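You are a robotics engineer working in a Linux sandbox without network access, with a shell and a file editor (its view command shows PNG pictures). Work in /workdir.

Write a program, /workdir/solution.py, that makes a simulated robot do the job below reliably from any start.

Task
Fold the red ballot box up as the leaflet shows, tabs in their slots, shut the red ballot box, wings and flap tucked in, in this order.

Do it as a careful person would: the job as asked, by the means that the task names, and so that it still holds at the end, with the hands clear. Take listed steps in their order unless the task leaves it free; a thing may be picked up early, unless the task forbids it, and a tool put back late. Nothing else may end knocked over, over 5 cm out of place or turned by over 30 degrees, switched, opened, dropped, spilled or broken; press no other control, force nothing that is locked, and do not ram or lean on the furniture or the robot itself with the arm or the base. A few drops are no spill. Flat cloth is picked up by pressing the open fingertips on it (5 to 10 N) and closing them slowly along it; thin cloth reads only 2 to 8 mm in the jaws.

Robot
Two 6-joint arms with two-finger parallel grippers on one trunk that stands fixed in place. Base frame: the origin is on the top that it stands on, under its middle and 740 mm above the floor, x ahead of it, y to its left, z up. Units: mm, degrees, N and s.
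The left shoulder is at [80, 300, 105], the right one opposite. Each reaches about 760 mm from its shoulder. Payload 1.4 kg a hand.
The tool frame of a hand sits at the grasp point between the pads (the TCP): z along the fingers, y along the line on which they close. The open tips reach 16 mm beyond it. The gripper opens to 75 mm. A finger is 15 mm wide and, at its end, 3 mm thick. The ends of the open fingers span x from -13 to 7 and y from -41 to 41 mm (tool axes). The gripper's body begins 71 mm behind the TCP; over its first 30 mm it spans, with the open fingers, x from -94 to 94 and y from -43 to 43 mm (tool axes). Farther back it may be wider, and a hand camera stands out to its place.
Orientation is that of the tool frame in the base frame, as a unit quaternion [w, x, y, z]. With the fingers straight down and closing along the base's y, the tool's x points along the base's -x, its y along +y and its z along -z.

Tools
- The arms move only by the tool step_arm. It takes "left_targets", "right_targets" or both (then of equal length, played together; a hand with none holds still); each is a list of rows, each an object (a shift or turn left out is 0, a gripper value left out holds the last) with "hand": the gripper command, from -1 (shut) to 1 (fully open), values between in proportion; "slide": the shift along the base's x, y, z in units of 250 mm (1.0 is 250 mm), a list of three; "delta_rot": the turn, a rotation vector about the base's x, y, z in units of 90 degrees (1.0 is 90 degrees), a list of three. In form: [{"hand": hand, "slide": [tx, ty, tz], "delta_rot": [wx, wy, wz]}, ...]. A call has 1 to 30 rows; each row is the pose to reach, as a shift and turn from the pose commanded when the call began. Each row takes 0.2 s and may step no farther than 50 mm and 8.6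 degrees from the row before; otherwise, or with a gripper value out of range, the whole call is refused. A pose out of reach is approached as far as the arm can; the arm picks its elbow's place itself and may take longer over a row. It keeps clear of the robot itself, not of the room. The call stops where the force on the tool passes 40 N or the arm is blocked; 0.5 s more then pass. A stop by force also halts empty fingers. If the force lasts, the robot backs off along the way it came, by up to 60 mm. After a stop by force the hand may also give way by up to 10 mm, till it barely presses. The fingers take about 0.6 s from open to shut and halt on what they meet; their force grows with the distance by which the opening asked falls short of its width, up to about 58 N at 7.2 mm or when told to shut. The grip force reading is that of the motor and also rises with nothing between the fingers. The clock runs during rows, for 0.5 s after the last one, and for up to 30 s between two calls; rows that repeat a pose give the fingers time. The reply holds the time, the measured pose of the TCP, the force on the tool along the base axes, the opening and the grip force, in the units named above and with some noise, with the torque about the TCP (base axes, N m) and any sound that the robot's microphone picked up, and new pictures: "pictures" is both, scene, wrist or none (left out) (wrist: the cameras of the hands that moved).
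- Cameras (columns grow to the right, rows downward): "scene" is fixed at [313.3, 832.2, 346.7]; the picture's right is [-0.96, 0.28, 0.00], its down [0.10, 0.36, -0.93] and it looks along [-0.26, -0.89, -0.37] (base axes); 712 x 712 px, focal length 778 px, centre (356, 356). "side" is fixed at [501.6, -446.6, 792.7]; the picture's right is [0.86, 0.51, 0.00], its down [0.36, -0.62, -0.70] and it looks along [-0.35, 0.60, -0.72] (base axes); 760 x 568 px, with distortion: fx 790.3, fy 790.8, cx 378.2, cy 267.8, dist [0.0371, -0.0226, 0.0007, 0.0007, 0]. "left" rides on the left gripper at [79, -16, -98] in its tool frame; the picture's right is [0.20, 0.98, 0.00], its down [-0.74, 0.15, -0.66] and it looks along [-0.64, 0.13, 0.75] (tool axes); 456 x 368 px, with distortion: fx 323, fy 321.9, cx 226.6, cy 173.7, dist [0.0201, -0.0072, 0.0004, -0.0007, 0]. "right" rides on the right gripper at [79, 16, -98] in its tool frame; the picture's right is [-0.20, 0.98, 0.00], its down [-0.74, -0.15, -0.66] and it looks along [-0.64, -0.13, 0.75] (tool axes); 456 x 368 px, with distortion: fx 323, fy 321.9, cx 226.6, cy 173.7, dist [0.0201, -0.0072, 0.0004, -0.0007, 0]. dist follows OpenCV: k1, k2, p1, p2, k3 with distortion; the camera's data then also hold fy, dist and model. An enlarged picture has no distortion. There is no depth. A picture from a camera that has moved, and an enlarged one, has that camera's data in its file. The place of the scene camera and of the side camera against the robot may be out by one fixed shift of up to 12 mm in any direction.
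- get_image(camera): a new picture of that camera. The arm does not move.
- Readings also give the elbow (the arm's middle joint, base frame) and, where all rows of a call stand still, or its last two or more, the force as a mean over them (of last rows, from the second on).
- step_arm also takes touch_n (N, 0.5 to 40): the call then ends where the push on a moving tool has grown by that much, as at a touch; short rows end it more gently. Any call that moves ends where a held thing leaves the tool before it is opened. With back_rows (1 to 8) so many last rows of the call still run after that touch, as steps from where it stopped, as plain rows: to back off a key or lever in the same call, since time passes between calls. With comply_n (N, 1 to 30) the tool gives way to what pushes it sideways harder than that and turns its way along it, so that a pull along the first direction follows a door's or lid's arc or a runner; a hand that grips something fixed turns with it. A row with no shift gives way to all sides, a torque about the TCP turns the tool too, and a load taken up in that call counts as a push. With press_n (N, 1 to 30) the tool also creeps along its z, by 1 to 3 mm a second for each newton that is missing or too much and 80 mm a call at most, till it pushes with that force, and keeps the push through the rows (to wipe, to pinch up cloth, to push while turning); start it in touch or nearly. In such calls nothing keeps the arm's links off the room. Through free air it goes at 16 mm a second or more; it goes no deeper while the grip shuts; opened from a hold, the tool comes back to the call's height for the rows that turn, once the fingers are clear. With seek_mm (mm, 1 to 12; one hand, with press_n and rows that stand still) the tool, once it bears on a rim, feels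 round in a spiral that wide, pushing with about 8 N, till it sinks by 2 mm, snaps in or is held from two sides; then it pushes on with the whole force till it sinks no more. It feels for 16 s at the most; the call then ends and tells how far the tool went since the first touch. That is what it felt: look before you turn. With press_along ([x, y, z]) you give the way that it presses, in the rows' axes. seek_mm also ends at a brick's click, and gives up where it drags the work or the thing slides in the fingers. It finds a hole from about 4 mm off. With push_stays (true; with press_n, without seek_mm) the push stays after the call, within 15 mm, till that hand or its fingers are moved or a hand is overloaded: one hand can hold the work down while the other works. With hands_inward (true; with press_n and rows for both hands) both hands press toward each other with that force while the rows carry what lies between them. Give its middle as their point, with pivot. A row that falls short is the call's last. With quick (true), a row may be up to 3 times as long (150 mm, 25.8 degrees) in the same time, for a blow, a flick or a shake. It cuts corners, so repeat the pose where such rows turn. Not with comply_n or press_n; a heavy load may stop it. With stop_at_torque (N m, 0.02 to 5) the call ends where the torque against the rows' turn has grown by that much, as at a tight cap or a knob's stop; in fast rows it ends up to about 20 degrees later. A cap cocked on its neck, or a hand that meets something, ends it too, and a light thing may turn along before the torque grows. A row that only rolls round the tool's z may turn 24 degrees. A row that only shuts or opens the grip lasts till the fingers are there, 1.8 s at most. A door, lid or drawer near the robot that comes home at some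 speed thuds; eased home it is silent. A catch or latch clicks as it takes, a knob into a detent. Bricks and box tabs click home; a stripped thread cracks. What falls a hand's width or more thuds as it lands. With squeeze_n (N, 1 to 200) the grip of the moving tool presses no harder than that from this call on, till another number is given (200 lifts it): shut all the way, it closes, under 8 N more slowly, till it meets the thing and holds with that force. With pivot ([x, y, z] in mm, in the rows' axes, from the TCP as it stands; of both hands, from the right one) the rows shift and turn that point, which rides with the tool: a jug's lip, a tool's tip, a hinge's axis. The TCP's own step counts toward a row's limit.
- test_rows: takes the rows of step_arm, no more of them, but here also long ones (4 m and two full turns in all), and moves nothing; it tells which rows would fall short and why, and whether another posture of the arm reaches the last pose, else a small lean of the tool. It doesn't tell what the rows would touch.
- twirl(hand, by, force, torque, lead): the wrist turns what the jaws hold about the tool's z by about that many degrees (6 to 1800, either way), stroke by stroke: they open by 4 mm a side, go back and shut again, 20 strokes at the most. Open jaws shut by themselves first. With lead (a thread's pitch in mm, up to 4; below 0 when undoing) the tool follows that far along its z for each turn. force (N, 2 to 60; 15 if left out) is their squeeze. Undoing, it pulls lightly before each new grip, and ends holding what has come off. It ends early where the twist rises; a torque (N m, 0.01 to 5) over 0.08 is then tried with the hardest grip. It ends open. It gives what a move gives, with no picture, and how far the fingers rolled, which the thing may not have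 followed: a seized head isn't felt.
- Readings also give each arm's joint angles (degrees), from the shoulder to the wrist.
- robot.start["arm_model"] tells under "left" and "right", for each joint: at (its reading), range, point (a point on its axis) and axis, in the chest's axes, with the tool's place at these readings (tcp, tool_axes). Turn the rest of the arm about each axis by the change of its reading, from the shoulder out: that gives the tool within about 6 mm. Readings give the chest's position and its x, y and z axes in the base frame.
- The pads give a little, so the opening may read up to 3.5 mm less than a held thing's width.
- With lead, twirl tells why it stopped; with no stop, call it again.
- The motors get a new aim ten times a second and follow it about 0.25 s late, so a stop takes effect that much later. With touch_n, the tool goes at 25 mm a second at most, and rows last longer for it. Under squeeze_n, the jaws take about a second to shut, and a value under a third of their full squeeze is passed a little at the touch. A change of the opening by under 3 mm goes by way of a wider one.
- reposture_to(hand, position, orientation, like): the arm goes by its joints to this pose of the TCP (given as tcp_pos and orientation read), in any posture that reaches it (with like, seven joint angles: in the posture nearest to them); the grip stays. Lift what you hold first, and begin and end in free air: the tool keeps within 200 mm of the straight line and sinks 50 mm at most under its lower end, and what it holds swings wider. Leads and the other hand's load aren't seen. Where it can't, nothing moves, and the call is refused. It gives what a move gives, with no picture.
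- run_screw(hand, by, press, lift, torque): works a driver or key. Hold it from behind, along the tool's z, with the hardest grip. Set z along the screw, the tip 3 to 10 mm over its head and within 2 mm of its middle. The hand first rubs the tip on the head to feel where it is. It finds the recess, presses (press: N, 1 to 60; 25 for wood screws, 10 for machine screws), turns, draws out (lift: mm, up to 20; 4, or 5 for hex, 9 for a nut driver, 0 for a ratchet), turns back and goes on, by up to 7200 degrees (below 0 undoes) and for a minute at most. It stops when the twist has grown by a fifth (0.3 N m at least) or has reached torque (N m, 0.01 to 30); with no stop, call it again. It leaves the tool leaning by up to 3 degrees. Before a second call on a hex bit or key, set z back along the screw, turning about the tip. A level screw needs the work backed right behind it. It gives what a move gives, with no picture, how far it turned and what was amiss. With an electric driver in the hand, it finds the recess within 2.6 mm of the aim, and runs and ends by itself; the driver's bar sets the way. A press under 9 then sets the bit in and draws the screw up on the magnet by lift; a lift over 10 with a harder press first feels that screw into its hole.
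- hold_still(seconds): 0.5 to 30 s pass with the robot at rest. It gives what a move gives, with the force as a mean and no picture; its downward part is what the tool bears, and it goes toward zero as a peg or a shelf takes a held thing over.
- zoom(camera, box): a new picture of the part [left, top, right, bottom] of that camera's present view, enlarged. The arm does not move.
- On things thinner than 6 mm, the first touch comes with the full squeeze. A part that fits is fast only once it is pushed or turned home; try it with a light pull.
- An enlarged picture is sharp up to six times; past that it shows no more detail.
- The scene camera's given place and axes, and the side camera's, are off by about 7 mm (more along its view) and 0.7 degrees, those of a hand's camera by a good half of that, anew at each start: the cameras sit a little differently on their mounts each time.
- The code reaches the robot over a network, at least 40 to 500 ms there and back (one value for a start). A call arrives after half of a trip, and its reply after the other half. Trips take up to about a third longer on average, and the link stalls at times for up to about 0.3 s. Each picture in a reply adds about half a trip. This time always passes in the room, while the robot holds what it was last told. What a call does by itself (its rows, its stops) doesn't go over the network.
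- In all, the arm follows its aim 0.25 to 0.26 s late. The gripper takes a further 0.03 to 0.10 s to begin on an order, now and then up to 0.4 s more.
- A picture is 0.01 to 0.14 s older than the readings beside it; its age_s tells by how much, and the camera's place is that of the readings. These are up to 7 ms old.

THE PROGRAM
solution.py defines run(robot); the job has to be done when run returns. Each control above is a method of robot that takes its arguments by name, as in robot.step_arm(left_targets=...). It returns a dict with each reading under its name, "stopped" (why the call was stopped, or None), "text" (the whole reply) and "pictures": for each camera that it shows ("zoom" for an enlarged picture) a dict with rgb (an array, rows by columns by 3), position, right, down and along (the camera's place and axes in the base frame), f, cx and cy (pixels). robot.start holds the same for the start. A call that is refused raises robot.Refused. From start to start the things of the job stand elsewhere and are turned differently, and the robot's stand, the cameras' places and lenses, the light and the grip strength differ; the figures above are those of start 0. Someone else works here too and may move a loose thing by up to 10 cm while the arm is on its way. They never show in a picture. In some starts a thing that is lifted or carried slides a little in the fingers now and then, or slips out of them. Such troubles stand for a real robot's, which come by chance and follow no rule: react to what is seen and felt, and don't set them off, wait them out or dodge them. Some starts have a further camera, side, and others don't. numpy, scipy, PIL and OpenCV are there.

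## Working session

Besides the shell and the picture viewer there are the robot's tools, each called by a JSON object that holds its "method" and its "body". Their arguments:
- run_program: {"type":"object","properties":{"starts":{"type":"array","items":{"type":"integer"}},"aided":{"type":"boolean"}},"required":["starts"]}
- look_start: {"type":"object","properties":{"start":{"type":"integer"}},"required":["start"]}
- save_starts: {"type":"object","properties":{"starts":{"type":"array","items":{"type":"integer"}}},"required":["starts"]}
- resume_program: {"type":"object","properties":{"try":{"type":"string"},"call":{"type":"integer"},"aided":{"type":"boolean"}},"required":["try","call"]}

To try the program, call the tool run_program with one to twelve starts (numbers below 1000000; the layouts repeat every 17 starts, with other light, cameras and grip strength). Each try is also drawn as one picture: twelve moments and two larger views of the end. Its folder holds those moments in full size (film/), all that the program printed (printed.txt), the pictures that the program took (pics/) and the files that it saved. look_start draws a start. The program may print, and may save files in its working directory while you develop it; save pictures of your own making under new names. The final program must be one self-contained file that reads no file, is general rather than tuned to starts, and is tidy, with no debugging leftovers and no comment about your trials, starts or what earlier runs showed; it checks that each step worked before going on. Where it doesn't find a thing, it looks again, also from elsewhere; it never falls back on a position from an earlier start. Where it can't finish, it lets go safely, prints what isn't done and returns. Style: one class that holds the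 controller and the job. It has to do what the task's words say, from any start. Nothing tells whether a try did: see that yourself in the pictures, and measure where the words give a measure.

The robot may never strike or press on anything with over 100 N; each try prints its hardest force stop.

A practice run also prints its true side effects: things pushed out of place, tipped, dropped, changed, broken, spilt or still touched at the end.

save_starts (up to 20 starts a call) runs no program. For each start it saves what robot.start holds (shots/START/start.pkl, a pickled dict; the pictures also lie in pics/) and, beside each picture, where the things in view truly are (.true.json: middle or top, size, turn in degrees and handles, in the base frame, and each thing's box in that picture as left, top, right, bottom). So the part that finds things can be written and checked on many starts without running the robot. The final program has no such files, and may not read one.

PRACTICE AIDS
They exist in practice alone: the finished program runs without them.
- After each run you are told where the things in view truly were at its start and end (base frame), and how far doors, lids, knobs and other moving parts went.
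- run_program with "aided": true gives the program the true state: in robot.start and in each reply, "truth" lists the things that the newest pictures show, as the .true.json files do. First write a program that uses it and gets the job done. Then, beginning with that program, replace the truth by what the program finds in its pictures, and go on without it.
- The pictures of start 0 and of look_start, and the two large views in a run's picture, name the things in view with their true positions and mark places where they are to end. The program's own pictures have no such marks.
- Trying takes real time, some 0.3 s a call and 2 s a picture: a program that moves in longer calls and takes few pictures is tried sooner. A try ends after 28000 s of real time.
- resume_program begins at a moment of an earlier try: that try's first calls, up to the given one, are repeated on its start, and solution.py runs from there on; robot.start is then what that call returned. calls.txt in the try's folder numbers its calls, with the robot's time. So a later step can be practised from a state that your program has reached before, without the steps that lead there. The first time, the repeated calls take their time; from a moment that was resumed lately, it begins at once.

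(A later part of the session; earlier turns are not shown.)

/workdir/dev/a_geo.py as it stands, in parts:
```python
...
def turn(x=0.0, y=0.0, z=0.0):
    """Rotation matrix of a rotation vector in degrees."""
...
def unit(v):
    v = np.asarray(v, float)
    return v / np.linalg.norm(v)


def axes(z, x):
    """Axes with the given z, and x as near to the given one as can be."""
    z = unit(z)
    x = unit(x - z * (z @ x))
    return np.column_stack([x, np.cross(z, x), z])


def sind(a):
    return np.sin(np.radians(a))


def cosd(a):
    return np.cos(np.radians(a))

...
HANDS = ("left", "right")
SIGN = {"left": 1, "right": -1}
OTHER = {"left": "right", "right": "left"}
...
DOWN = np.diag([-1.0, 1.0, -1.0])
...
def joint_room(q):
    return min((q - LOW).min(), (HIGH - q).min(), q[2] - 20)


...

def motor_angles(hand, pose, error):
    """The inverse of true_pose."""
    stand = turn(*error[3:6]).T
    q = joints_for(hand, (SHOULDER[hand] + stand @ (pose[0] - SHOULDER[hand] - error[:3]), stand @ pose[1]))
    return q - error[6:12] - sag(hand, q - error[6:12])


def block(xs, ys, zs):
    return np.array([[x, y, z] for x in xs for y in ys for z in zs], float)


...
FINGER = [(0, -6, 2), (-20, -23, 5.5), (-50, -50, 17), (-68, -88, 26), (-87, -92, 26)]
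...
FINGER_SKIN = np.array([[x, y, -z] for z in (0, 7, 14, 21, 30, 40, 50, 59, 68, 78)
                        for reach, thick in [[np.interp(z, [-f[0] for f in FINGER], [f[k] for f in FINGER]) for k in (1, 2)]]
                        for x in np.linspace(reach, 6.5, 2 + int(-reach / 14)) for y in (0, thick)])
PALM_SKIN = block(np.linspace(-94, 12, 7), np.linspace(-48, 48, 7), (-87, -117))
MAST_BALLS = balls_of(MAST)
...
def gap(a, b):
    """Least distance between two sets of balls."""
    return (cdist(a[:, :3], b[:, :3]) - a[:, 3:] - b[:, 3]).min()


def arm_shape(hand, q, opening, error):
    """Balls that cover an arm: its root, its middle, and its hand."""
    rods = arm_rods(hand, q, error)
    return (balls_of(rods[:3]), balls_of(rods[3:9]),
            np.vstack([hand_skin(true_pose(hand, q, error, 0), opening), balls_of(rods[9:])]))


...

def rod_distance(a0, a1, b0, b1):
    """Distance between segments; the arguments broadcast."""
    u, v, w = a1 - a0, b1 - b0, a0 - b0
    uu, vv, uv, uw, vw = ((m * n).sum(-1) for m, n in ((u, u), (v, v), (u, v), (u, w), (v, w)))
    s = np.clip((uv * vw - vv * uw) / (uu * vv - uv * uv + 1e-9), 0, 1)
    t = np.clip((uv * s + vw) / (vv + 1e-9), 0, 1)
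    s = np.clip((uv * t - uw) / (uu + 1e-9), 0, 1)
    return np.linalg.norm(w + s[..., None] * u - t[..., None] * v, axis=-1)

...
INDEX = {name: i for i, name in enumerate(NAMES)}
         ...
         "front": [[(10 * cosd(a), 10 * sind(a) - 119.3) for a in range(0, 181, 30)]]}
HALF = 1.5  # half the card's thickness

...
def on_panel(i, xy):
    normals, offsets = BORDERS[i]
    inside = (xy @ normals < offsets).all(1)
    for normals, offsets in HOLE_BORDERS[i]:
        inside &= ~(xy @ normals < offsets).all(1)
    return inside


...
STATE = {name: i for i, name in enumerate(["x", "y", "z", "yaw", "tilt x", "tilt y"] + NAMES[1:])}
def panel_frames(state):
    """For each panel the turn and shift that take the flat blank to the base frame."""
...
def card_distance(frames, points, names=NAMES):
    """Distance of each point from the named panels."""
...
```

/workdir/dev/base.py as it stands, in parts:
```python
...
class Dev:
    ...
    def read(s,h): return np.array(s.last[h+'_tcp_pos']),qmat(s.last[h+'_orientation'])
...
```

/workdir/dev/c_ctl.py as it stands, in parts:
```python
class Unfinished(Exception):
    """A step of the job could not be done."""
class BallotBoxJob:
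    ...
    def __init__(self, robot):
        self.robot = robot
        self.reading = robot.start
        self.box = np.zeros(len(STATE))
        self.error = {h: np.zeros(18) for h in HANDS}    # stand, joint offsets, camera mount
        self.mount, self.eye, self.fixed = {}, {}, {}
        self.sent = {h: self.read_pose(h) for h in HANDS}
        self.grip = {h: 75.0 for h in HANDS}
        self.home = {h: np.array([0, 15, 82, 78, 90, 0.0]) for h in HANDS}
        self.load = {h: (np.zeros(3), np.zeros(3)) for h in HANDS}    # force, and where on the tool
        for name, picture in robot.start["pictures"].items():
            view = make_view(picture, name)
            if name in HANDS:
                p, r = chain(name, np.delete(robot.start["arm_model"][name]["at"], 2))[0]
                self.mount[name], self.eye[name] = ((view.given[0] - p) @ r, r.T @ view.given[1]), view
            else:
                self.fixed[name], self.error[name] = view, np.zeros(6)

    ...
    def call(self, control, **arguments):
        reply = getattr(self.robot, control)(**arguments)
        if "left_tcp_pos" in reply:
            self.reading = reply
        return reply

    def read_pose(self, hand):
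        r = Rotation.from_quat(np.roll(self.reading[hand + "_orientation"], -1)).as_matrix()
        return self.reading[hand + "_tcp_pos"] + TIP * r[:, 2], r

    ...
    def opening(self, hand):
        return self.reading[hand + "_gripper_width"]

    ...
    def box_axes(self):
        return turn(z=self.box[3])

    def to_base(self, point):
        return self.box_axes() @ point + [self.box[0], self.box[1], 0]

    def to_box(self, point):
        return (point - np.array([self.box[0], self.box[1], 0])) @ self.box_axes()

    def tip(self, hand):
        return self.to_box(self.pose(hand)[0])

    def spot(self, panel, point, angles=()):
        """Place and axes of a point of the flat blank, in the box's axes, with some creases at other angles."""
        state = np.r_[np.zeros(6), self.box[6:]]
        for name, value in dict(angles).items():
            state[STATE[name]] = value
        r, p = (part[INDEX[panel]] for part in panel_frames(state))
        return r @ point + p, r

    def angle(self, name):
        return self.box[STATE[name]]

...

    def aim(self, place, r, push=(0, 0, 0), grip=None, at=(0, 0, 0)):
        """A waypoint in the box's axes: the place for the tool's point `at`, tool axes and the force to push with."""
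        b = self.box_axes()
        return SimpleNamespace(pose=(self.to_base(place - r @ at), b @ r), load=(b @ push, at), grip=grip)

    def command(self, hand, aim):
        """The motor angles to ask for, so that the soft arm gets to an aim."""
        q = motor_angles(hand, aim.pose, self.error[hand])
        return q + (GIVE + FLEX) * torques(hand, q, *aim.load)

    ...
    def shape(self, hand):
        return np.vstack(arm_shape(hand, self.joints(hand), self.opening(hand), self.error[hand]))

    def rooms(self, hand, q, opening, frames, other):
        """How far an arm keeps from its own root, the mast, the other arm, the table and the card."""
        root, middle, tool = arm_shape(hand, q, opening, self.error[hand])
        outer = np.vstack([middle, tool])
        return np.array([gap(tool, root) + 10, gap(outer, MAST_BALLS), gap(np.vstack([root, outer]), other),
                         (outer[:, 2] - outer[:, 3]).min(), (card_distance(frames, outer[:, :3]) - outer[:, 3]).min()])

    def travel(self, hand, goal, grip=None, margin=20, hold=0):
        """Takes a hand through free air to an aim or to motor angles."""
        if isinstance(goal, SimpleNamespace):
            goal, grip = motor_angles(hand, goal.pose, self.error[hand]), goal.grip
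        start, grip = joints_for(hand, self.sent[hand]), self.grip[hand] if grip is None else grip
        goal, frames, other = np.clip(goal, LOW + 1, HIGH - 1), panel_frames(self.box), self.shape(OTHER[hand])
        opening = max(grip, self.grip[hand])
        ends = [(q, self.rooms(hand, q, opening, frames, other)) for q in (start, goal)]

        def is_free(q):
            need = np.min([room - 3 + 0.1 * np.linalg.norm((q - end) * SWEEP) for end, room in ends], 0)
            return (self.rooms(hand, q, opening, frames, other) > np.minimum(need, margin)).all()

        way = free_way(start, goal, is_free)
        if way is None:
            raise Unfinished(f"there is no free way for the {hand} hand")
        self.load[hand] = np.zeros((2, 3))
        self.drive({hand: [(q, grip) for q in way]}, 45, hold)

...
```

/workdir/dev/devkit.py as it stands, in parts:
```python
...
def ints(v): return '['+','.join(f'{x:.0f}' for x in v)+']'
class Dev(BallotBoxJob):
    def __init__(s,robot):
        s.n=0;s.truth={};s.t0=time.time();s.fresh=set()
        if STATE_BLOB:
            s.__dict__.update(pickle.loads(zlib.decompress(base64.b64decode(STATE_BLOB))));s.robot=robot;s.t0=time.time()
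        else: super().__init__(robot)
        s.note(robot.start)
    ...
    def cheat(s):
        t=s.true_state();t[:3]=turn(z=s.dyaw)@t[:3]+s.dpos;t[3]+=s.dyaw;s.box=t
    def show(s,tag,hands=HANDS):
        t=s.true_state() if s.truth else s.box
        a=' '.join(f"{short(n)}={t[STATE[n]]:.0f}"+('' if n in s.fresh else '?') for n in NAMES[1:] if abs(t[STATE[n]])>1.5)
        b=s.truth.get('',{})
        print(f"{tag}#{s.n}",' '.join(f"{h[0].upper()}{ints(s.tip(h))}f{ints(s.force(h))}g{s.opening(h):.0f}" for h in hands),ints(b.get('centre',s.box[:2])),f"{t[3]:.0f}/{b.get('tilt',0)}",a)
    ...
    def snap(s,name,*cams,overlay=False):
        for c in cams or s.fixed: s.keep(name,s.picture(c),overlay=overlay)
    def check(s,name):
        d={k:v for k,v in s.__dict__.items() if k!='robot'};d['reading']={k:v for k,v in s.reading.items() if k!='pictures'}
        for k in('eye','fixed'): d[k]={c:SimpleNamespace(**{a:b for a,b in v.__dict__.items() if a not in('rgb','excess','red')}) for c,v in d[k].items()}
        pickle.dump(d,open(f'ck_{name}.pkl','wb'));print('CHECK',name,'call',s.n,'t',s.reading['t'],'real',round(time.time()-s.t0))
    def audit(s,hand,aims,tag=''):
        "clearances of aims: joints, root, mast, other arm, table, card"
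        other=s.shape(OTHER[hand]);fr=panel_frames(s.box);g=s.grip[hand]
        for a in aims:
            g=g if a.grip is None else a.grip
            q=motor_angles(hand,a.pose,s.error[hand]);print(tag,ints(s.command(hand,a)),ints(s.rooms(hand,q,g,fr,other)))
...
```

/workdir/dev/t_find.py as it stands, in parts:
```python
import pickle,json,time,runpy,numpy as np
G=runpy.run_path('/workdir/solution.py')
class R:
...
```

View /workdir/pics/m.png

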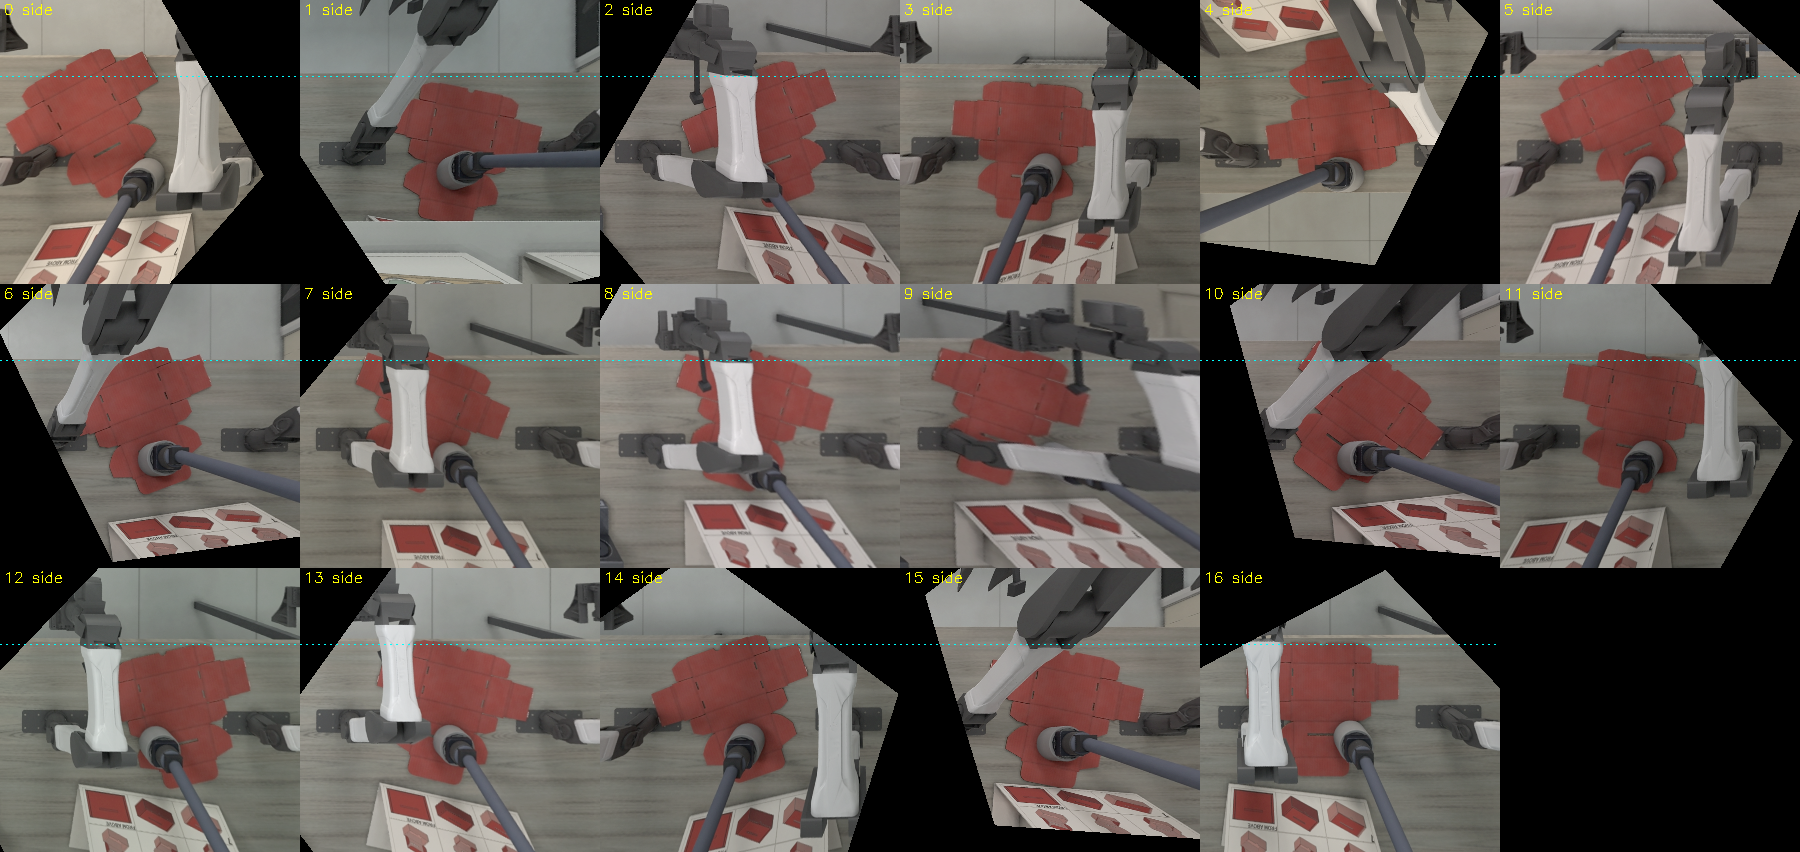

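```bash
cd /workdir; cp dev/d_job.py dev/old_drag.py
python3 - <<'E'
import re
p='dev/a_geo.py';s=open(p).read()
s=s.replace('''PALM_SKIN =''','''BLADE_SKIN = np.array([[x, y, -z] for z in range(0, 69, 2)
                       for reach, thick in [[np.interp(z, [-f[0] for f in FINGER], [f[k] for f in FINGER]) for k in (1, 2)]]
                       for x in (reach, 6.5) for y in (-thick, thick)])
PALM_SKIN =''')
s=s[:s.index('def rod_distance')]+'''def tool_turns(leans):
    """Tool axes that lean from straight down by these angles, to all sides and with any roll."""
    return [turn(lean * cosd(side), lean * sind(side)) @ turn(z=roll) @ DOWN
            for lean in leans for side in range(0, 360, 30 if lean else 360) for roll in range(0, 360, 45)]


def blade_turns(inward, leans, slants=(0, 20, -20, 40, -40)):
    """Tool axes whose flat side faces a direction, leaning back from it and slanting across it."""
    across = np.cross(inward, (0, 0, 1))
    return [axes(cosd(slant) * (sind(lean) * np.array(inward) - [0, 0, cosd(lean)]) + sind(slant) * across, side * across)
            for lean in leans for slant in slants for side in (1, -1)]


'''+s[s.index('def rod_distance'):]
s=s.replace('''HALF = 1.5''','''MOMENT = {"front": 230, "back": 230, "lid": 210, "flap": 200, "outer": 140, "top": 130, "inner": 130, "wing": 120,
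          "front ear": 70, "back ear": 70}  # N mm at which a crease yields
SPRING = 19  # degrees that a crease springs back
HALF = 1.5''')
open(p,'w').write(s)
p='dev/c_ctl.py';s=open(p).read()
s=s.replace('''        self.error = {h''','''        self.edge = np.inf                               # x of the table's far edge
        self.error = {h''',1)
s=s.replace('''    def aim(self, place, r, push=(0, 0, 0), grip=None, at=(0, 0, 0)):
        """A waypoint in the box's axes: the place for the tool's point `at`, tool axes and the force to push with."""
        b = self.box_axes()
        return SimpleNamespace(pose=(self.to_base(place - r @ at), b @ r), load=(b @ push, at), grip=grip)
''','''    def aim(self, place, r, push=(0, 0, 0), grip=None, at=(0, 0, 0), angles=(), box=None):
        """A waypoint in the box's axes: the place for the tool's point `at`, tool axes and the force to push with.

        The box may by then have other crease angles, or stand elsewhere (x, y, z, yaw)."""
        state = self.state(angles)
        state[:4] = state[:4] if box is None else box
        b = turn(z=state[3])
        return SimpleNamespace(pose=(b @ (place - r @ at) + [*state[:2], 0], b @ r), load=(b @ push, np.array(at)),
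                               grip=grip, state=state)

    def moved(self, aim, by, push=0.0, grip=None):
        """An aim shifted along the box's axes, with a share of its push."""
        return SimpleNamespace(pose=(aim.pose[0] + turn(z=aim.state[3]) @ by, aim.pose[1]), state=aim.state,
                               load=(push * aim.load[0], aim.load[1]), grip=aim.grip if grip is None else grip)
''')
s=s.replace('''        state = np.r_[np.zeros(6), self.box[6:]]
        for name, value in dict(angles).items():
            state[STATE[name]] = value
        r, p =''','''        state = np.r_[np.zeros(6), self.state(angles)[6:]]
        r, p =''')
s=s.replace('''    def spot(self''','''    def state(self, angles=()):
        state = self.box.copy()
        for name, value in dict(angles).items():
            state[STATE[name]] = value
        return state

    def spot(self''')
a=s.index('    def rooms(');b=s.index('    def travel(')
s=s[:a]+'''    def rooms(self, hand, q, opening, frames, other, slack=0):
        """How far an arm keeps from its own root, the mast, the other arm, the table and the card.

        The fingertips count as farther from table and card by the slack."""
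        root, middle, tool = arm_shape(hand, q, opening, self.error[hand])
        outer = np.vstack([middle, tool])
        size = outer[:, 3].copy()
        size[len(middle):][:2 * len(FINGER_SKIN)] -= np.tile(slack * (1 + FINGER_SKIN[:, 2] / 80), 2)
        table = np.where(outer[:, 0] > self.edge, np.hypot(outer[:, 0] - self.edge, outer[:, 2].clip(0)), outer[:, 2])
        return np.array([gap(tool, root), gap(outer, MAST_BALLS), gap(np.vstack([root, outer]), other),
                         (table - size).min(), (card_distance(frames, outer[:, :3]) - size).min()])

    def sweep(self, hand, way):
        """Balls that cover an arm along a way."""
        return np.vstack([np.vstack(arm_shape(hand, motor_angles(hand, a.pose, self.error[hand]), a.grip or 0,
                                              self.error[hand])) for a in way[::-2]])

    def room(self, hand, way, other, floor=-np.inf):
        """The least room along a way; the count ends once it is under the floor."""
        least = np.inf
        for aim in way[-1:] + way[:-1]:
            q, asked = motor_angles(hand, aim.pose, self.error[hand]), self.command(hand, aim)
            least = min(least, 3 * joint_room(q), 3 * joint_room(asked) + 6)
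            if least > floor:
                root, _, tool = arm_shape(hand, asked, aim.grip or 0, self.error[hand])
                least = min(least, gap(tool, root) + 10,
                            *self.rooms(hand, q, aim.grip or 0, panel_frames(aim.state), other, 35) + [10, 0, 0, 0, 0])
            if least <= floor:
                break
        return least

    def roomiest(self, hand, ways, other=None, enough=25):
        """The first of some ways that has room enough, or else the one with the most room."""
        other, best, most = self.shape(OTHER[hand]) if other is None else other, None, 3
        for way in ways:
            room = self.room(hand, way, other, most)
            if room > most:
                best, most = way, room
            if most >= enough:
                break
        if best is None:
            raise Unfinished(f"the {hand} hand has no room to work")
        return best

    def settle(self, hand, aim, within=1.5, tries=4):
        """Goes to an aim and corrects for what the soft arm lacks; gives the aim that it then has."""
        asked = aim
        for k in range(tries + 1):
            self.move(hold=1, **{hand: asked})
            lack = (aim.pose[0] - self.pose(hand)[0]) @ turn(z=aim.state[3])
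            if np.linalg.norm(lack) < within or k == tries:
                return asked
            asked = self.moved(asked, 0.8 * lack, 1)

'''+s[b:]
open(p,'w').write(s)
p='dev/devkit.py';s=open(p).read()
s=s.replace('''    def audit(s,hand,aims,tag=''):''','''    def roomiest(s,hand,ways,other=None,**k):
        t=time.time();w=super().roomiest(hand,ways,other,**k);o=s.shape(OTHER[hand]) if other is None else other
        R=np.array([[3*joint_room(q),*s.rooms(hand,q,a.grip or 0,panel_frames(a.state),o,35)] for a in w for q in [motor_angles(hand,a.pose,s.error[hand])]])
        r=turn(z=-w[-1].state[3])@w[-1].pose[1]
        print(' plan',hand,ints(R.min(0)),'z',ints(100*r[:,2]),'x',ints(100*r[:,0]),'q',ints(s.command(hand,w[-1])),f'{time.time()-t:.1f}s');return w
    def look(s,*a,**k):
        s.snap('look',*[c for c in s.fixed if c=='side']);s.cheat();s.show('look',())
    def audit(s,hand,aims,tag=''):''')
s=s.replace("s.robot=robot;s.t0=time.time()","s.robot=robot;s.t0=time.time();s.__dict__.setdefault('edge',np.inf)")
open(p,'w').write(s)
E
cat > dev/d_job.py <<'E'

    # ------------------------------------------------------------ handling

    def press(self, hand, aim):
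        """Brings the shut fingers down on an aim and presses with its push."""
        self.travel(hand, self.moved(aim, (0, 0, 20)))
        self.move(12, hold=1, **{hand: self.moved(aim, (0, 0, -2), 0.2)})
        self.move(12, hold=2, **{hand: self.moved(aim, (0, 0, -2), 1)})

    def lift_off(self, hand, by=(0, 0, 30), grip=None):
        """Takes the load off a hand where it is, and draws it away."""
        here = self.aim(self.tip(hand), self.box_axes().T @ self.pose(hand)[1], grip=grip)
        self.move(20, **{hand: [here, self.moved(here, by)]})

    def pin_way(self, hand, points, force, other=None):
        """A way to press on the floor at one of some points."""
        ways = ([self.aim((*point, 2 * HALF + 6 * abs(r[2, 0])), r, (0, 0, -force), 0)]
                for r in tool_turns((0, 20, 35, 48)) for point in points)
        return self.roomiest(hand, ways, other, enough=35)

    def push_aim(self, crease, angle, panel, point, r, force):
        """The aim at which the shut fingers bear on a panel's outside, near a point, with a crease at an angle."""
        place, frame = self.spot(panel, (*point, 0), {crease: angle})
        skin = BLADE_SKIN @ r.T @ frame + (*point, 0)
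        depth = skin[on_panel(INDEX[panel], skin[:, :2]), 2].max()
        return self.aim(place - (depth + HALF) * frame[:, 2], r, force * frame[:, 2], 0, angles={crease: angle})

    # ------------------------------------------------------------ the front wall

    def find_table_edge(self, hand):
        """Feels for the table's far edge, beside the blank."""
        frames, near, far = panel_frames(self.box), 230.0, 430.0
        lines = [block(np.arange(near + 40, far, 10), (y,), (0,)) for y in SIGN[hand] * np.arange(0, 420, 10)]
        y = next(line[0, 1] for line in lines[12:] if card_distance(frames, line).min() > 22)
        r = self.box_axes().T @ axes((0.15, 0, -1), (0, -SIGN[hand], 0))
        for _ in range(4):
            x = (near + far) / 2
            aim = self.aim(self.to_box(np.array([x, y, 15])), r, grip=0)
            self.travel(hand, aim, margin=10)
            self.move(12, hold=2, **{hand: self.moved(aim, (0, 0, -27))})
            near, far = (x, far) if self.pose(hand)[0][2] > -4.5 else (near, x)
            self.show(f'probe {x}',[hand])
            self.move(**{hand: aim})
        self.edge = far + 4

    def drag_blank(self, hand, shift):
        """Presses on the flat blank's middle and slides it along the table."""
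        along = self.box_axes().T @ np.r_[shift, 0]
        ways = ([self.aim((0, y, 3) + t * along, r, 3.2 * unit(along) - (0, 0, 9), 0) for t in (0, 0.5, 1)]
                for r in tool_turns((0, 20)) for y in (45, 20, -10))
        way = self.roomiest(hand, ways, enough=35)
        start = self.moved(way[0], (0, 0, 0))
        start.load = (np.array([0, 0, -9.0]), start.load[1])
        self.press(hand, start)
        self.show('pressed',[hand])
        self.move(10, hold=1, **{hand: [self.moved(a, (0, 0, -2), 1) for a in way]})
        self.show('dragged',[hand])
        self.lift_off(hand)
        self.box[:2] += shift

    def raise_front(self, hand):
        other = OTHER[hand]
        self.find_table_edge(hand)
        self.travel(hand, self.home[hand])
        x = 45 * np.sign(self.box_axes()[0, 0])
        for _ in range(4):
            lack = self.edge + 6 - self.to_base((x, -95, 0))[0]
            if abs(lack - -8) < 14:
                break
            self.drag_blank(other, (lack + 8, 0))
            self.travel(other, self.home[other])
            self.look()
        self.check('edge')
        self.scoop_front(hand, x)

    def scoop_front(self, hand, x):
        other, force = OTHER[hand], MOMENT["front"] / 50
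        ways = ([self.push_aim("front", a, "front", (x, -104), r, force * np.clip(a / SPRING, 0, 1))
                 for a in (-6, 10, 25, 45, 65, 85, 100, 90 + SPRING)]
                for r in blade_turns((0, 1, 0), (40, 34, 28, 22)))
        way = self.roomiest(hand, ways, MAST_BALLS, enough=20)
        points = [p for p in product((x, 0, -x), (10, 35)) if self.to_base((*p, 0))[0] < self.edge - 35]
        self.press(other, self.pin_way(other, points, 18, self.sweep(hand, way))[0])
        outside = self.moved(way[0], (0, -35, 0))
        self.travel(hand, self.moved(outside, (0, 0, 60)))
        self.move(**{hand: [outside, way[0]]})
        self.snap('under','side');self.show('under')
        for a in way[1:-1]:
            self.move(15, **{hand: a});self.snap('p','side');self.show('push')
        self.settle(hand, way[-1]);self.snap('p','side');self.show('end')
        self.box[STATE["front"]] = 90
        self.lift_off(hand, (0, -45, 15))
        self.lift_off(other, (0, 0, 40))
        self.look()
E
cat > dev/exp.py <<'E'
def run(robot):
    s=Dev(robot);s.home={h:np.array([0,15,82,78,90,0.]) for h in HANDS}
    s.raise_front('right');s.check('front')
E
cat > dev/off.py <<'E'
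"offline run of the built solution.py on an ideal robot (needs a checkpoint blob)"
import sys,numpy as np
G={};exec(open('/workdir/solution.py').read(),G)
from scipy.spatial.transform import Rotation
D=G['Dev']
def call(s,control,**a):
    s.n+=1;r=dict(s.reading);r.update(text='',stopped=None)
    for h in G['HANDS']:
        p,R=s.sent[h]
        if getattr(s,'want',{}).get(h) is not None:
            pose,load=s.want[h];q=G['motor_angles'](h,pose,s.error[h])+G['FLEX']*G['torques'](h,G['motor_angles'](h,pose,s.error[h]),*load);p,R=G['chain'](h,q)[0]
        r[h+'_tcp_pos']=p-16*R[:,2];r[h+'_orientation']=np.roll(Rotation.from_matrix(R).as_quat(),1);r[h+'_gripper_width']=max(s.grip[h],2.5)
    s.reading=r;return r
D.call=call;D.force=lambda s,h:np.array([0,0,9.]);D.close=D.snap=D.show=D.look=D.cheat=D.check=lambda *a,**k:None
old,oldt=D.move,D.travel
def move(s,*a,**k):
    s.want=getattr(s,'want',{})
    for h in G['HANDS']:
        if h in k: w=k[h][-1] if isinstance(k[h],list) else k[h];s.want[h]=(w.pose,w.load)
    old(s,*a,**k)
def travel(s,h,*a,**k):
    s.want=getattr(s,'want',{});s.want[h]=None;oldt(s,h,*a,**k)
D.move=move;D.travel=travel
def edge(s,h): s.edge=300
D.find_table_edge=edge
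class R: start={}
G['run'](R())
E
./mk 014_start11 cal && time python3 dev/off.py
```

```text
/workdir/runs/014_start11/ck_cal.pkl call 50
 plan left [93,196,56,147,42,39] z [0,0,-100] x [71,-71,0] q [65,20,109,53,91,-78] 0.1s
 plan right [15,132,210,187,20,7] z [34,60,-72] x [-94,22,-26] q [45,43,70,77,40,-30] 0.1s
 plan left [102,154,61,44,41,38] z [0,0,-100] x [71,-71,0] q [68,9,126,51,84,-76] 0.0s
LIMIT 65 right [39,52,54,88,38,-36]
LIMIT 70 right [39,52,49,89,43,-37]
real	0m1.402s
user	0m1.386s
sys	0m0.093s
```

```bash
cd /workdir; python3 - <<'E'
p='dev/c_ctl.py';s=open(p).read()
s=s.replace("slack * (1 + FINGER_SKIN[:, 2] / 80)","slack * np.minimum(2.2 + FINGER_SKIN[:, 2] / 36, 1)")
open(p,'w').write(s)
p='dev/d_job.py';s=open(p).read()
s=s.replace('''        way = self.roomiest(hand, ways, MAST_BALLS, enough=20)
''','''        way = self.roomiest(hand, ([self.moved(w[0], (0, -30, z)) for z in (45, 0)] + w for w in ways), MAST_BALLS, 18)
''')
s=s.replace('''        outside = self.moved(way[0], (0, -35, 0))
        self.travel(hand, self.moved(outside, (0, 0, 60)))
        self.move(**{hand: [outside, way[0]]})
''','''        self.travel(hand, way[0])
        self.move(**{hand: way[1:3]})
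''').replace("way[1:-1]:","way[3:-1]:")
open(p,'w').write(s)
E
./mk 014_start11 cal && time python3 dev/off.py
```

```text
/workdir/runs/014_start11/ck_cal.pkl call 50
 plan left [93,196,56,147,42,39] z [0,0,-100] x [71,-71,0] q [65,20,109,53,91,-78] 0.1sTraceback (most recent call last):
  File "/workdir/dev/off.py", line 27, in <module>
    G['run'](R())
    ~~~~~~~~^^^^^
  File "<string>", line 1167, in run
  File "<string>", line 1057, in raise_front
  File "<string>", line 1064, in scoop_front
TypeError: Dev.roomiest() takes from 3 to 4 positional arguments but 5 were given

real	0m1.103s
user	0m1.218s
sys	0m0.075s
```

{"method": "resume_program", "body": {"try": "014_start11", "call": 50, "aided": true}}

```text
start 11: the program crashed; ended at 172 s after 27 calls; force stops 0; side effects: none; picture: runs/024_start11/film.png
truly, at the start (base frame, mm): red ballot box middle [186.0, 17.0, 2.0], turned 80.0 degrees; red ballot box right inner wall middle [223.0, 212.0, 2.0], turned to 0.0 degrees (shut 90.0, open 0.0); red ballot box right front ear middle [293.0, 119.0, 2.0], turned to -0.0 degrees (shut 90.0, open 0.0); red ballot box right wall top middle [216.0, 179.0, 2.0], turned to 0.0 degrees (shut 90.0, open 0.0); red ballot box left front ear middle [250.0, -117.0, 2.0], turned to -0.0 degrees (shut 90.0, open 0.0); red ballot box right outer wall middle [210.0, 144.0, 2.0], turned to -0.0 degrees (shut 90.0, open 0.0); red ballot box left inner wall middle [150.0, -179.0, 2.0], turned to 0.0 degrees (shut 90.0, open 0.0); red ballot box left wall top middle [157.0, -146.0, 2.0], turned to 0.0 degrees (shut 90.0, open 0.0); red ballot box left outer wall middle [163.0, -111.0, 2.0], turned to -0.0 degrees (shut 90.0, open 0.0);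 red ballot box right back ear middle [123.0, 150.0, 2.0], turned to -0.0 degrees (shut 90.0, open 0.0); red ballot box front wall middle [273.0, 1.0, 2.0], turned to 0.0 degrees (shut 90.0, open 0.0); red ballot box left back ear middle [80.0, -86.0, 2.0], turned to 0.0 degrees (shut 90.0, open 0.0); red ballot box right lid wing middle [34.0, 157.0, 2.0], turned to 0.0 degrees (shut 90.0, open 0.0); red ballot box back wall middle [100.0, 32.0, 2.0], turned to -0.0 degrees (shut 90.0, open 0.0)
truly, at the end (base frame, mm): red ballot box middle [211.0, 14.0, 2.0], turned 80.0 degrees; red ballot box right inner wall middle [247.0, 210.0, 2.0], turned to 0.0 degrees (shut 90.0, open 0.0); red ballot box right wall top middle [241.0, 176.0, 2.0], turned to 0.0 degrees (shut 90.0, open 0.0); red ballot box right front ear middle [318.0, 117.0, 2.0], turned to 0.0 degrees (shut 90.0, open 0.0); red ballot box left front ear middle [275.0, -120.0, 2.0], turned to 0.0 degrees (shut 90.0, open 0.0); red ballot box right outer wall middle [235.0, 142.0, 2.0], turned to 0.0 degrees (shut 90.0, open 0.0); red ballot box left inner wall middle [176.0, -182.0, 2.0], turned to 0.0 degrees (shut 90.0, open 0.0); red ballot box left wall top middle [182.0, -148.0, 2.0], turned to 0.0 degrees (shut 90.0, open 0.0); red ballot box left outer wall middle [188.0, -114.0, 2.0], turned to 0.0 degrees (shut 90.0, open 0.0); red ballot box right back ear middle [148.0, 147.0, 2.0], turned to 0.0 degrees (shut 90.0, open 0.0); red ballot box front wall middle [298.0, -2.0, 2.0], turned to 0.1 degrees (shut 90.0, open 0.0); red ballot box left back ear middle [105.0, -89.0, 2.0], turned to 0.0 degrees (shut 90.0, open 0.0); red ballot box right lid wing middle [59.0, 154.0, 2.0], turned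 to 0.0 degrees (shut 90.0, open 0.0); red ballot box back wall middle [125.0, 30.0, 2.0], turned to 0.0 degrees (shut 90.0, open 0.0); red ballot box lid middle [39.0, 45.0, 2.0], turned to -0.0 degrees (shut 90.0, open 0.0)
truly, parts that move: red ballot box right inner wall turns from 90 (shut) to 0 (open) degrees: 0 at the start, 0 to 0 on the way, 0 at the end; red ballot box right front ear turns from 90 (shut) to 0 (open) degrees: -0 at the start, -0 to -0 on the way, 0 at the end; red ballot box right wall top turns from 90 (shut) to 0 (open) degrees: 0 at the start, 0 to 0 on the way, 0 at the end; red ballot box left front ear turns from 90 (shut) to 0 (open) degrees: -0 at the start, -0 to -0 on the way, 0 at the end; red ballot box right outer wall turns from 90 (shut) to 0 (open) degrees: -0 at the start, -0 to -0 on the way, 0 at the end; red ballot box left inner wall turns from 90 (shut) to 0 (open) degrees: 0 at the start, 0 to 0 on the way, 0 at the end; red ballot box left wall top turns from 90 (shut) to 0 (open) degrees: 0 at the start, 0 to 0 on the way, 0 at the end; red ballot box left outer wall turns from 90 (shut) to 0 (open) degrees: -0 at the start, -0 to -0 on the way, 0 at the end
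probe 330.0#52 R[-162,-176,-8]f[-0,-0,1]g0 [186,17,2] 80/0 
probe 280.0#55 R[-169,-126,-0]f[-3,2,14]g0 [186,17,2] 80/0 
probe 305.0#58 R[-163,-154,-8]f[0,-0,1]g0 [186,17,2] 80/0 
probe 292.5#61 R[-166,-140,-0]f[-3,2,13]g0 [186,17,2] 80/0 
 plan left [92,196,56,147,42,39] z [0,0,-100] x [71,-71,0] q [64,21,108,54,91,-80] 0.1s
pressed#66 L[-0,-10,4]f[0,-0,11]g0 [186,17,2] 80/0 
dragged#67 L[2,-38,3]f[-0,3,7]g0 [205,15,2] 80/0 
look#70  [205,15,2] 80/0 
 plan left [95,190,46,146,42,39] z [0,0,-100] x [71,-71,0] q [68,18,112,53,91,-75] 0.0s
pressed#73 L[-0,20,4]f[0,-0,11]g0 [205,15,2] 80/0 
dragged#74 L[0,12,3]f[-0,4,9]g0 [211,14,2] 80/0 
look#77  [211,14,2] 80/0 
CHECK edge call 77 t 171.6 real 65
Traceback (most recent call last):
  File "solution.py", line 1167, in run
    s.raise_front('right');s.check('front')
    ~~~~~~~~~~~~~^^^^^^^^^
  File "solution.py", line 1057, in raise_front
    self.scoop_front(hand, x)
    ~~~~~~~~~~~~~~~~^^^^^^^^^
  File "solution.py", line 1064, in scoop_front
    way = self.roomiest(hand, ([self.moved(w[0], (0, -30, z)) for z in (45, 0)] + w for w in ways), MAST_BALLS, 18)
TypeError: Dev.roomiest() takes from 3 to 4 positional arguments but 5 were given
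```

```bash
cd /workdir; ./v 4 450
```

```text
/workdir/runs/024_start11 2
```

View /workdir/pics/m.png

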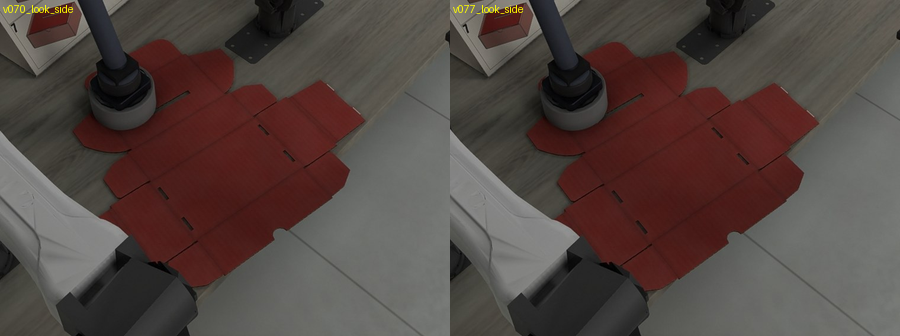

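```bash
cd /workdir; sed -i 's/def roomiest(s,hand,ways,other=None,\*\*k):/def roomiest(s,hand,ways,other=None,*a,**k):/; s/super().roomiest(hand,ways,other,\*\*k)/super().roomiest(hand,ways,other,*a,**k)/' dev/devkit.py
cat >> dev/d_job.py <<'E'

    # ------------------------------------------------------------ the front wall as a handle

    def stations(self, goal):
        """Places (x, y, z, yaw) of the box on the way to a goal (x, y, yaw)."""
        change = np.array([*goal[:2], 0, goal[2]]) - self.box[:4]
        change[3] = (change[3] + 180) % 360 - 180
        return [self.box[:4] + t * change for t in np.linspace(0, 1, 2 + int(abs(change[3]) / 15))]

    def take_hold(self, hand, goal, leans=(0, 20, -20), places=(0,), other=None):
        """Grips the front wall from above, in a way that lets the box be taken to a goal."""
        ways = ([self.aim((x, -56.5, 24), r, grip=36, box=box) for box in self.stations(goal)]
                for lean in leans for x in places for side in (1, -1)
                for r in [axes((sind(lean), 0, -cosd(lean)), (side, 0, 0))])
        aim = self.roomiest(hand, ways, other)[0]
        self.travel(hand, self.moved(aim, (0, 0, 55)))
        self.settle(hand, aim, 2.5, 2)
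        self.move(hold=4, **{hand: self.moved(aim, (0, 0, 0), grip=0)})
        self.holder, self.handle = hand, (self.to_box(aim.pose[0]), self.box_axes().T @ aim.pose[1])
        self.box[STATE["front"]] = 90

    def held_aim(self, box=None, lift=0.0, tilt=(0, 0), press=0.0):
        """The holding hand's aim for a place of the box, lifted or tilted about the front crease."""
        (place, r), lean, pivot = self.handle, turn(*tilt), np.array([0, -56.5, 0])
        return self.aim(pivot + lean @ (place - pivot) + (0, 0, lift), lean @ r, (0, 0, -press), 0, box=box)

    def carry(self, goal):
        stations = self.stations(goal)
        self.move(**{self.holder: [self.held_aim(box, 4, (4, 0)) for box in stations]})
        self.box[:4] = stations[-1]
        self.settle(self.holder, self.held_aim(), 2.5, 2)

    def let_go(self):
        hand, self.holder = self.holder, None
        here = self.aim(self.tip(hand), self.handle[1], grip=36)
        self.move(hold=3, **{hand: here})
        self.move(**{hand: self.moved(here, (0, 0, 60))})

    # ------------------------------------------------------------ the back wall

    def back_ways(self):
        force = MOMENT["back"] / 210
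        for r in blade_turns((0, -1, 0), (50, 44, 38)):
            way = [self.push_aim("back", a, "flap", (0, 268), r, force) for a in (7, 20, 35, 50, 65, 80, 95, 110)]
            yield [self.moved(way[0], (0, 35, z)) for z in (30, 0)] + way

    def raise_back(self, hand, goal):
        other = OTHER[hand]
        self.travel(other, self.home[other])
        self.take_hold(hand, goal);self.show('held');self.snap('held','side')
        self.carry(goal);self.look()
        way = self.roomiest(other, self.back_ways())
        self.travel(other, way[0])
        self.move(hold=2, **{hand: self.held_aim(None, 5, (20, 0))});self.snap('tilt','side','scene');self.show('tilt')
        self.move(**{other: way[1:3]})
        self.move(**{hand: self.held_aim()})
        self.let_go();self.snap('rest','side');self.show('rest')
        self.press(hand, self.pin_way(hand, [(0, 25), (40, 25), (-40, 25)], 12, self.sweep(other, way))[0])
        for a in way[3:]:
            self.move(**{other: a});self.snap('p','side');self.show('push')
        self.lift_off(other, (0, 90, 10))
        self.look()
E
cat > dev/exp.py <<'E'
def run(robot):
    s=Dev(robot);s.home={h:np.array([0,15,82,78,90,0.]) for h in HANDS}
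    s.scoop_front('right',45);s.check('front')
    s.raise_back('right',(205,-95,-15));s.check('back')
E
./mk 024_start11 edge && time python3 dev/off.py
```

```text
/workdir/runs/024_start11/ck_edge.pkl call 77
 plan right [15,132,211,187,12,7] z [34,60,-72] x [-94,22,-26] q [44,42,71,77,41,-30] 0.3s
 plan left [102,157,60,39,41,38] z [0,0,-100] x [71,-71,0] q [68,10,126,51,84,-75] 0.1s
LIMIT 85 right [39,52,54,88,39,-36]
LIMIT 90 right [38,51,50,89,43,-37]
 plan right [69,77,113,106,61,44] z [0,0,-100] x [-100,0,0] q [37,-9,132,57,87,53] 0.1s
 plan left [100,45,109,16,18,35] z [34,-72,-60] x [-94,-26,-22] q [57,-3,107,27,71,62] 0.2s
 plan right [71,166,177,36,42,35] z [-34,0,-94] x [-94,0,34] q [32,28,106,57,79,46] 0.6s
real	0m3.241s
user	0m3.113s
sys	0m0.236s
```

{"method": "resume_program", "body": {"try": "024_start11", "call": 77, "aided": true}}

```text
start 11: the program crashed; ended at 231 s after 36 calls; force stops 0; side effects: none; picture: runs/025_start11/film.png
truly, at the start (base frame, mm): red ballot box middle [186.0, 17.0, 2.0], turned 80.0 degrees; red ballot box right inner wall middle [223.0, 212.0, 2.0], turned to 0.0 degrees (shut 90.0, open 0.0); red ballot box right front ear middle [293.0, 119.0, 2.0], turned to -0.0 degrees (shut 90.0, open 0.0); red ballot box right wall top middle [216.0, 179.0, 2.0], turned to 0.0 degrees (shut 90.0, open 0.0); red ballot box left front ear middle [250.0, -117.0, 2.0], turned to -0.0 degrees (shut 90.0, open 0.0); red ballot box right outer wall middle [210.0, 144.0, 2.0], turned to -0.0 degrees (shut 90.0, open 0.0); red ballot box left inner wall middle [150.0, -179.0, 2.0], turned to 0.0 degrees (shut 90.0, open 0.0); red ballot box left wall top middle [157.0, -146.0, 2.0], turned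 to 0.0 degrees (shut 90.0, open 0.0); red ballot box left outer wall middle [163.0, -111.0, 2.0], turned to -0.0 degrees (shut 90.0, open 0.0); red ballot box right back ear middle [123.0, 150.0, 2.0], turned to -0.0 degrees (shut 90.0, open 0.0); red ballot box front wall middle [273.0, 1.0, 2.0], turned to 0.0 degrees (shut 90.0, open 0.0); red ballot box left back ear middle [80.0, -86.0, 2.0], turned to 0.0 degrees (shut 90.0, open 0.0); red ballot box right lid wing middle [34.0, 157.0, 2.0], turned to 0.0 degrees (shut 90.0, open 0.0); red ballot box back wall middle [100.0, 32.0, 2.0], turned to -0.0 degrees (shut 90.0, open 0.0)
truly, at the end (base frame, mm): red ballot box middle [213.0, 14.0, 2.0], turned 80.0 degrees; red ballot box left wall top middle [183.0, -149.0, 2.0], turned to -0.0 degrees (shut 90.0, open 0.0); red ballot box left inner wall middle [177.0, -182.0, 2.0], turned to -0.0 degrees (shut 90.0, open 0.0); red ballot box left outer wall middle [189.0, -114.0, 2.0], turned to 0.3 degrees (shut 90.0, open 0.0); red ballot box left front ear middle [266.0, -118.0, 25.0], turned to 0.0 degrees (shut 90.0, open 0.0); red ballot box left back ear middle [106.0, -89.0, 2.0], turned to 0.0 degrees (shut 90.0, open 0.0); red ballot box front wall middle [288.0, 0.0, 26.0], turned to 50.4 degrees (shut 90.0, open 0.0); red ballot box left lid wing middle [21.0, -63.0, 2.0], turned to 0.0 degrees (shut 90.0, open 0.0); red ballot box back wall middle [126.0, 29.0, 2.0], turned to -0.3 degrees (shut 90.0, open 0.0); red ballot box right inner wall middle [249.0, 209.0, 2.0], turned to -0.0 degrees (shut 90.0, open 0.0); red ballot box right front ear middle [309.0, 118.0, 25.0], turned to 0.0 degrees (shut 90.0, open 0.0); red ballot box right wall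 top middle [243.0, 176.0, 2.0], turned to -0.0 degrees (shut 90.0, open 0.0); red ballot box lid middle [41.0, 45.0, 2.0], turned to 0.1 degrees (shut 90.0, open 0.0); red ballot box right outer wall middle [236.0, 141.0, 2.0], turned to 0.5 degrees (shut 90.0, open 0.0); red ballot box right back ear middle [149.0, 147.0, 2.0], turned to 0.1 degrees (shut 90.0, open 0.0); red ballot box tuck flap middle [-40.0, 60.0, 2.0], turned to -0.0 degrees (shut 90.0, open 0.0)
truly, parts that move: red ballot box right inner wall turns from 90 (shut) to 0 (open) degrees: 0 at the start, 0 to 0 on the way, -0 at the end; red ballot box right front ear turns from 90 (shut) to 0 (open) degrees: -0 at the start, -0 to -0 on the way, 0 at the end; red ballot box right wall top turns from 90 (shut) to 0 (open) degrees: 0 at the start, 0 to 0 on the way, -0 at the end; red ballot box left front ear turns from 90 (shut) to 0 (open) degrees: -0 at the start, -0 to -0 on the way, 0 at the end; red ballot box right outer wall turns from 90 (shut) to 0 (open) degrees: -0 at the start, -0 to 0.8 on the way, 0.5 at the end; red ballot box left inner wall turns from 90 (shut) to 0 (open) degrees: 0 at the start, 0 to 0 on the way, -0 at the end; red ballot box left wall top turns from 90 (shut) to 0 (open) degrees: 0 at the start, 0 to 0 on the way, -0 at the end; red ballot box left outer wall turns from 90 (shut) to 0 (open) degrees: -0 at the start, -0 to 0.4 on the way, 0.3 at the end
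 plan right [15,132,211,187,12,7] z [34,60,-72] x [-94,22,-26] q [44,42,71,77,41,-30] 0.3s
 plan left [102,157,60,39,41,38] z [0,0,-100] x [71,-71,0] q [68,10,126,51,84,-75] 0.1s
under#83 L[46,35,5]f[1,-0,21]g0 R[41,-100,-76]f[-0,0,1]g0 [211,14,2] 80/0 
push#85 L[46,35,5]f[-0,1,21]g0 R[45,-107,-25]f[1,-1,-2]g0 [211,14,2] 80/0 F=7
push#87 L[46,35,6]f[1,2,23]g0 R[45,-108,0]f[0,-3,-4]g0 [211,14,5] 80/3 F=15 B=3
LIMIT 88 right [39,52,54,88,39,-36]
push#89 L[46,36,6]f[1,0,22]g0 R[46,-102,21]f[1,-5,-3]g0 [211,14,6] 80/4 F=30 B=4
push#91 L[46,35,6]f[1,0,20]g0 R[46,-82,38]f[-1,-4,-2]g0 [211,14,4] 80/3 F=57 B=3
push#93 L[46,35,5]f[2,-0,19]g0 R[46,-74,39]f[1,-8,-1]g0 [211,14,2] 80/1 F=71
push#95 L[46,35,5]f[2,1,21]g0 R[46,-61,40]f[2,-7,-1]g0 [211,14,2] 79/0 F=91
end#101 L[46,35,5]f[0,2,21]g0 R[43,-42,51]f[1,-3,-1]g0 [211,14,2] 79/0 F=112
LIMIT 102 right [39,51,50,89,44,-37]
look#104  [211,14,2] 79/0 F=64
CHECK front call 104 t 210.2 real 69
 plan right [69,77,113,105,61,35] z [0,0,-100] x [-100,0,0] q [37,-9,132,57,87,53] 0.1s
held#109 L[310,-109,133]f[-1,1,0]g0 R[-1,-57,24]f[-1,0,-0]g0 [213,14,2] 79/0 F=50
look#113  [213,14,2] 79/0 F=50
Traceback (most recent call last):
  File "solution.py", line 1230, in run
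    s.raise_back('right',(205,-95,-15));s.check('back')
    ~~~~~~~~~~~~^^^^^^^^^^^^^^^^^^^^^^^
  File "solution.py", line 1128, in raise_back
    way = self.roomiest(other, self.back_ways())
  File "solution.py", line 1199, in roomiest
    t=time.time();w=super().roomiest(hand,ways,other,*a,**k);o=s.shape(OTHER[hand]) if other is None else other
                    ~~~~~~~~~~~~~~~~^^^^^^^^^^^^^^^^^^^^^^^^
  File "solution.py", line 735, in roomiest
    raise Unfinished(f"the {hand} hand has no room to work")
<run_path>.Unfinished: the left hand has no room to work
```

```bash
cd /workdir; ./v 6 320
```

```text
/workdir/runs/025_start11 11
```

View /workdir/pics/m.png

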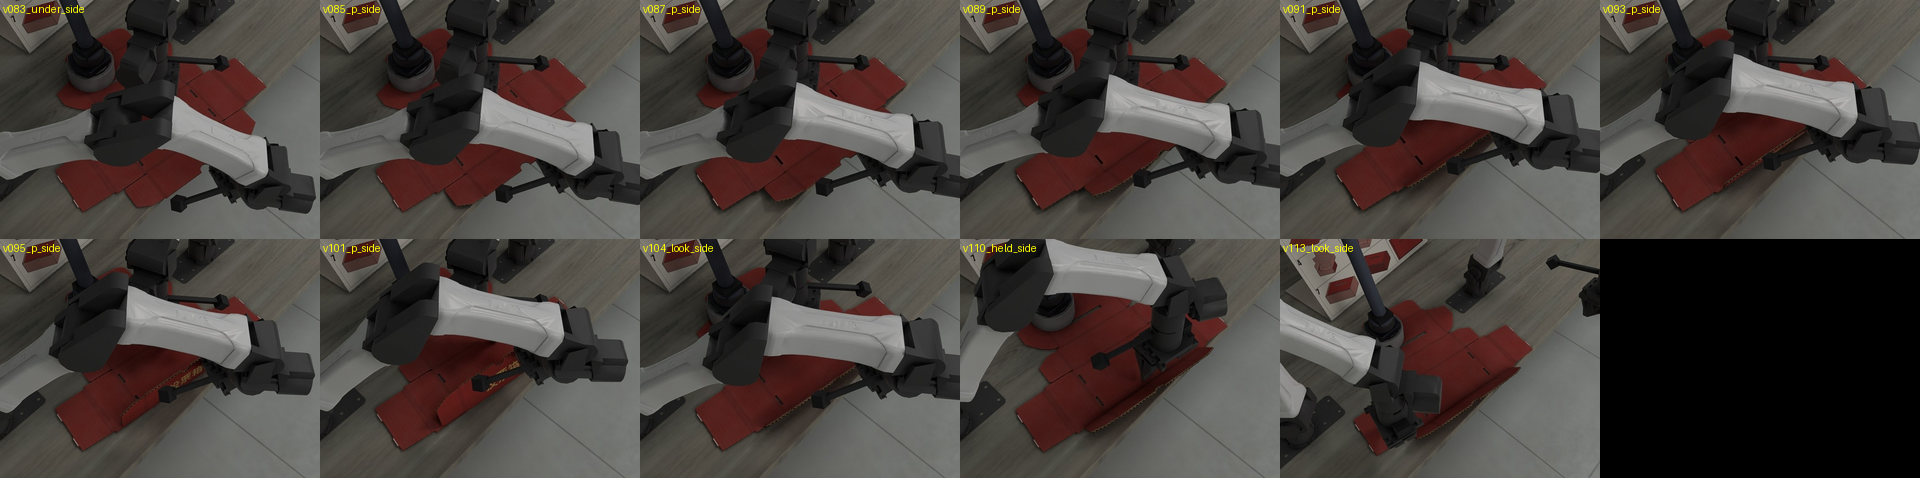

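```bash
cd /workdir; cat > dev/exp.py <<'E'
def run(robot):
    s=Dev(robot);hand,other='right','left'
    def F():
        s.call('get_image',camera='side');return s.truth['front']['now']
    r=blade_turns((0,1,0),(35,),(20,))
    def way(angles,f): return s.roomiest(hand,[[s.push_aim('front',a,'front',(45,-104),x,f) for a in angles] for x in r],MAST_BALLS)
    s.press(other,s.pin_way(other,[(45,40)],20,s.sweep(hand,way((60,100,160),5)))[0])
    w=way((40,),0);r=[s.box_axes().T@w[0].pose[1]]
    def aims(angles,f): return [s.push_aim('front',a,'front',(45,-104),r[0],f) for a in angles]
    s.travel(hand,w[0]);print('start',F())
    for top,wait in ((90,0),(112,0),(112,0),(112,20),(135,0),(135,10),(160,0)):
        w=aims(list(range(60,top-5,15))+[top],6)
        s.move(15,hold=2,**{hand:w});a=F();lack=(w[-1].pose[0]-s.pose(hand)[0])@w[-1].load[0]/6;f=s.force(hand)
        if wait: s.call('hold_still',seconds=wait)
        b=F()
        s.move(15,**{hand:aims(list(range(top-15,40,-15))+[35],0)});c=F();s.call('hold_still',seconds=15);d=F()
        print(top,wait,'at',a,b,'lack %.1f'%lack,ints(f),'rest',c,d)
E
./mk 025_start11 front
```

```text
/workdir/runs/025_start11/ck_front.pkl call 104
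```

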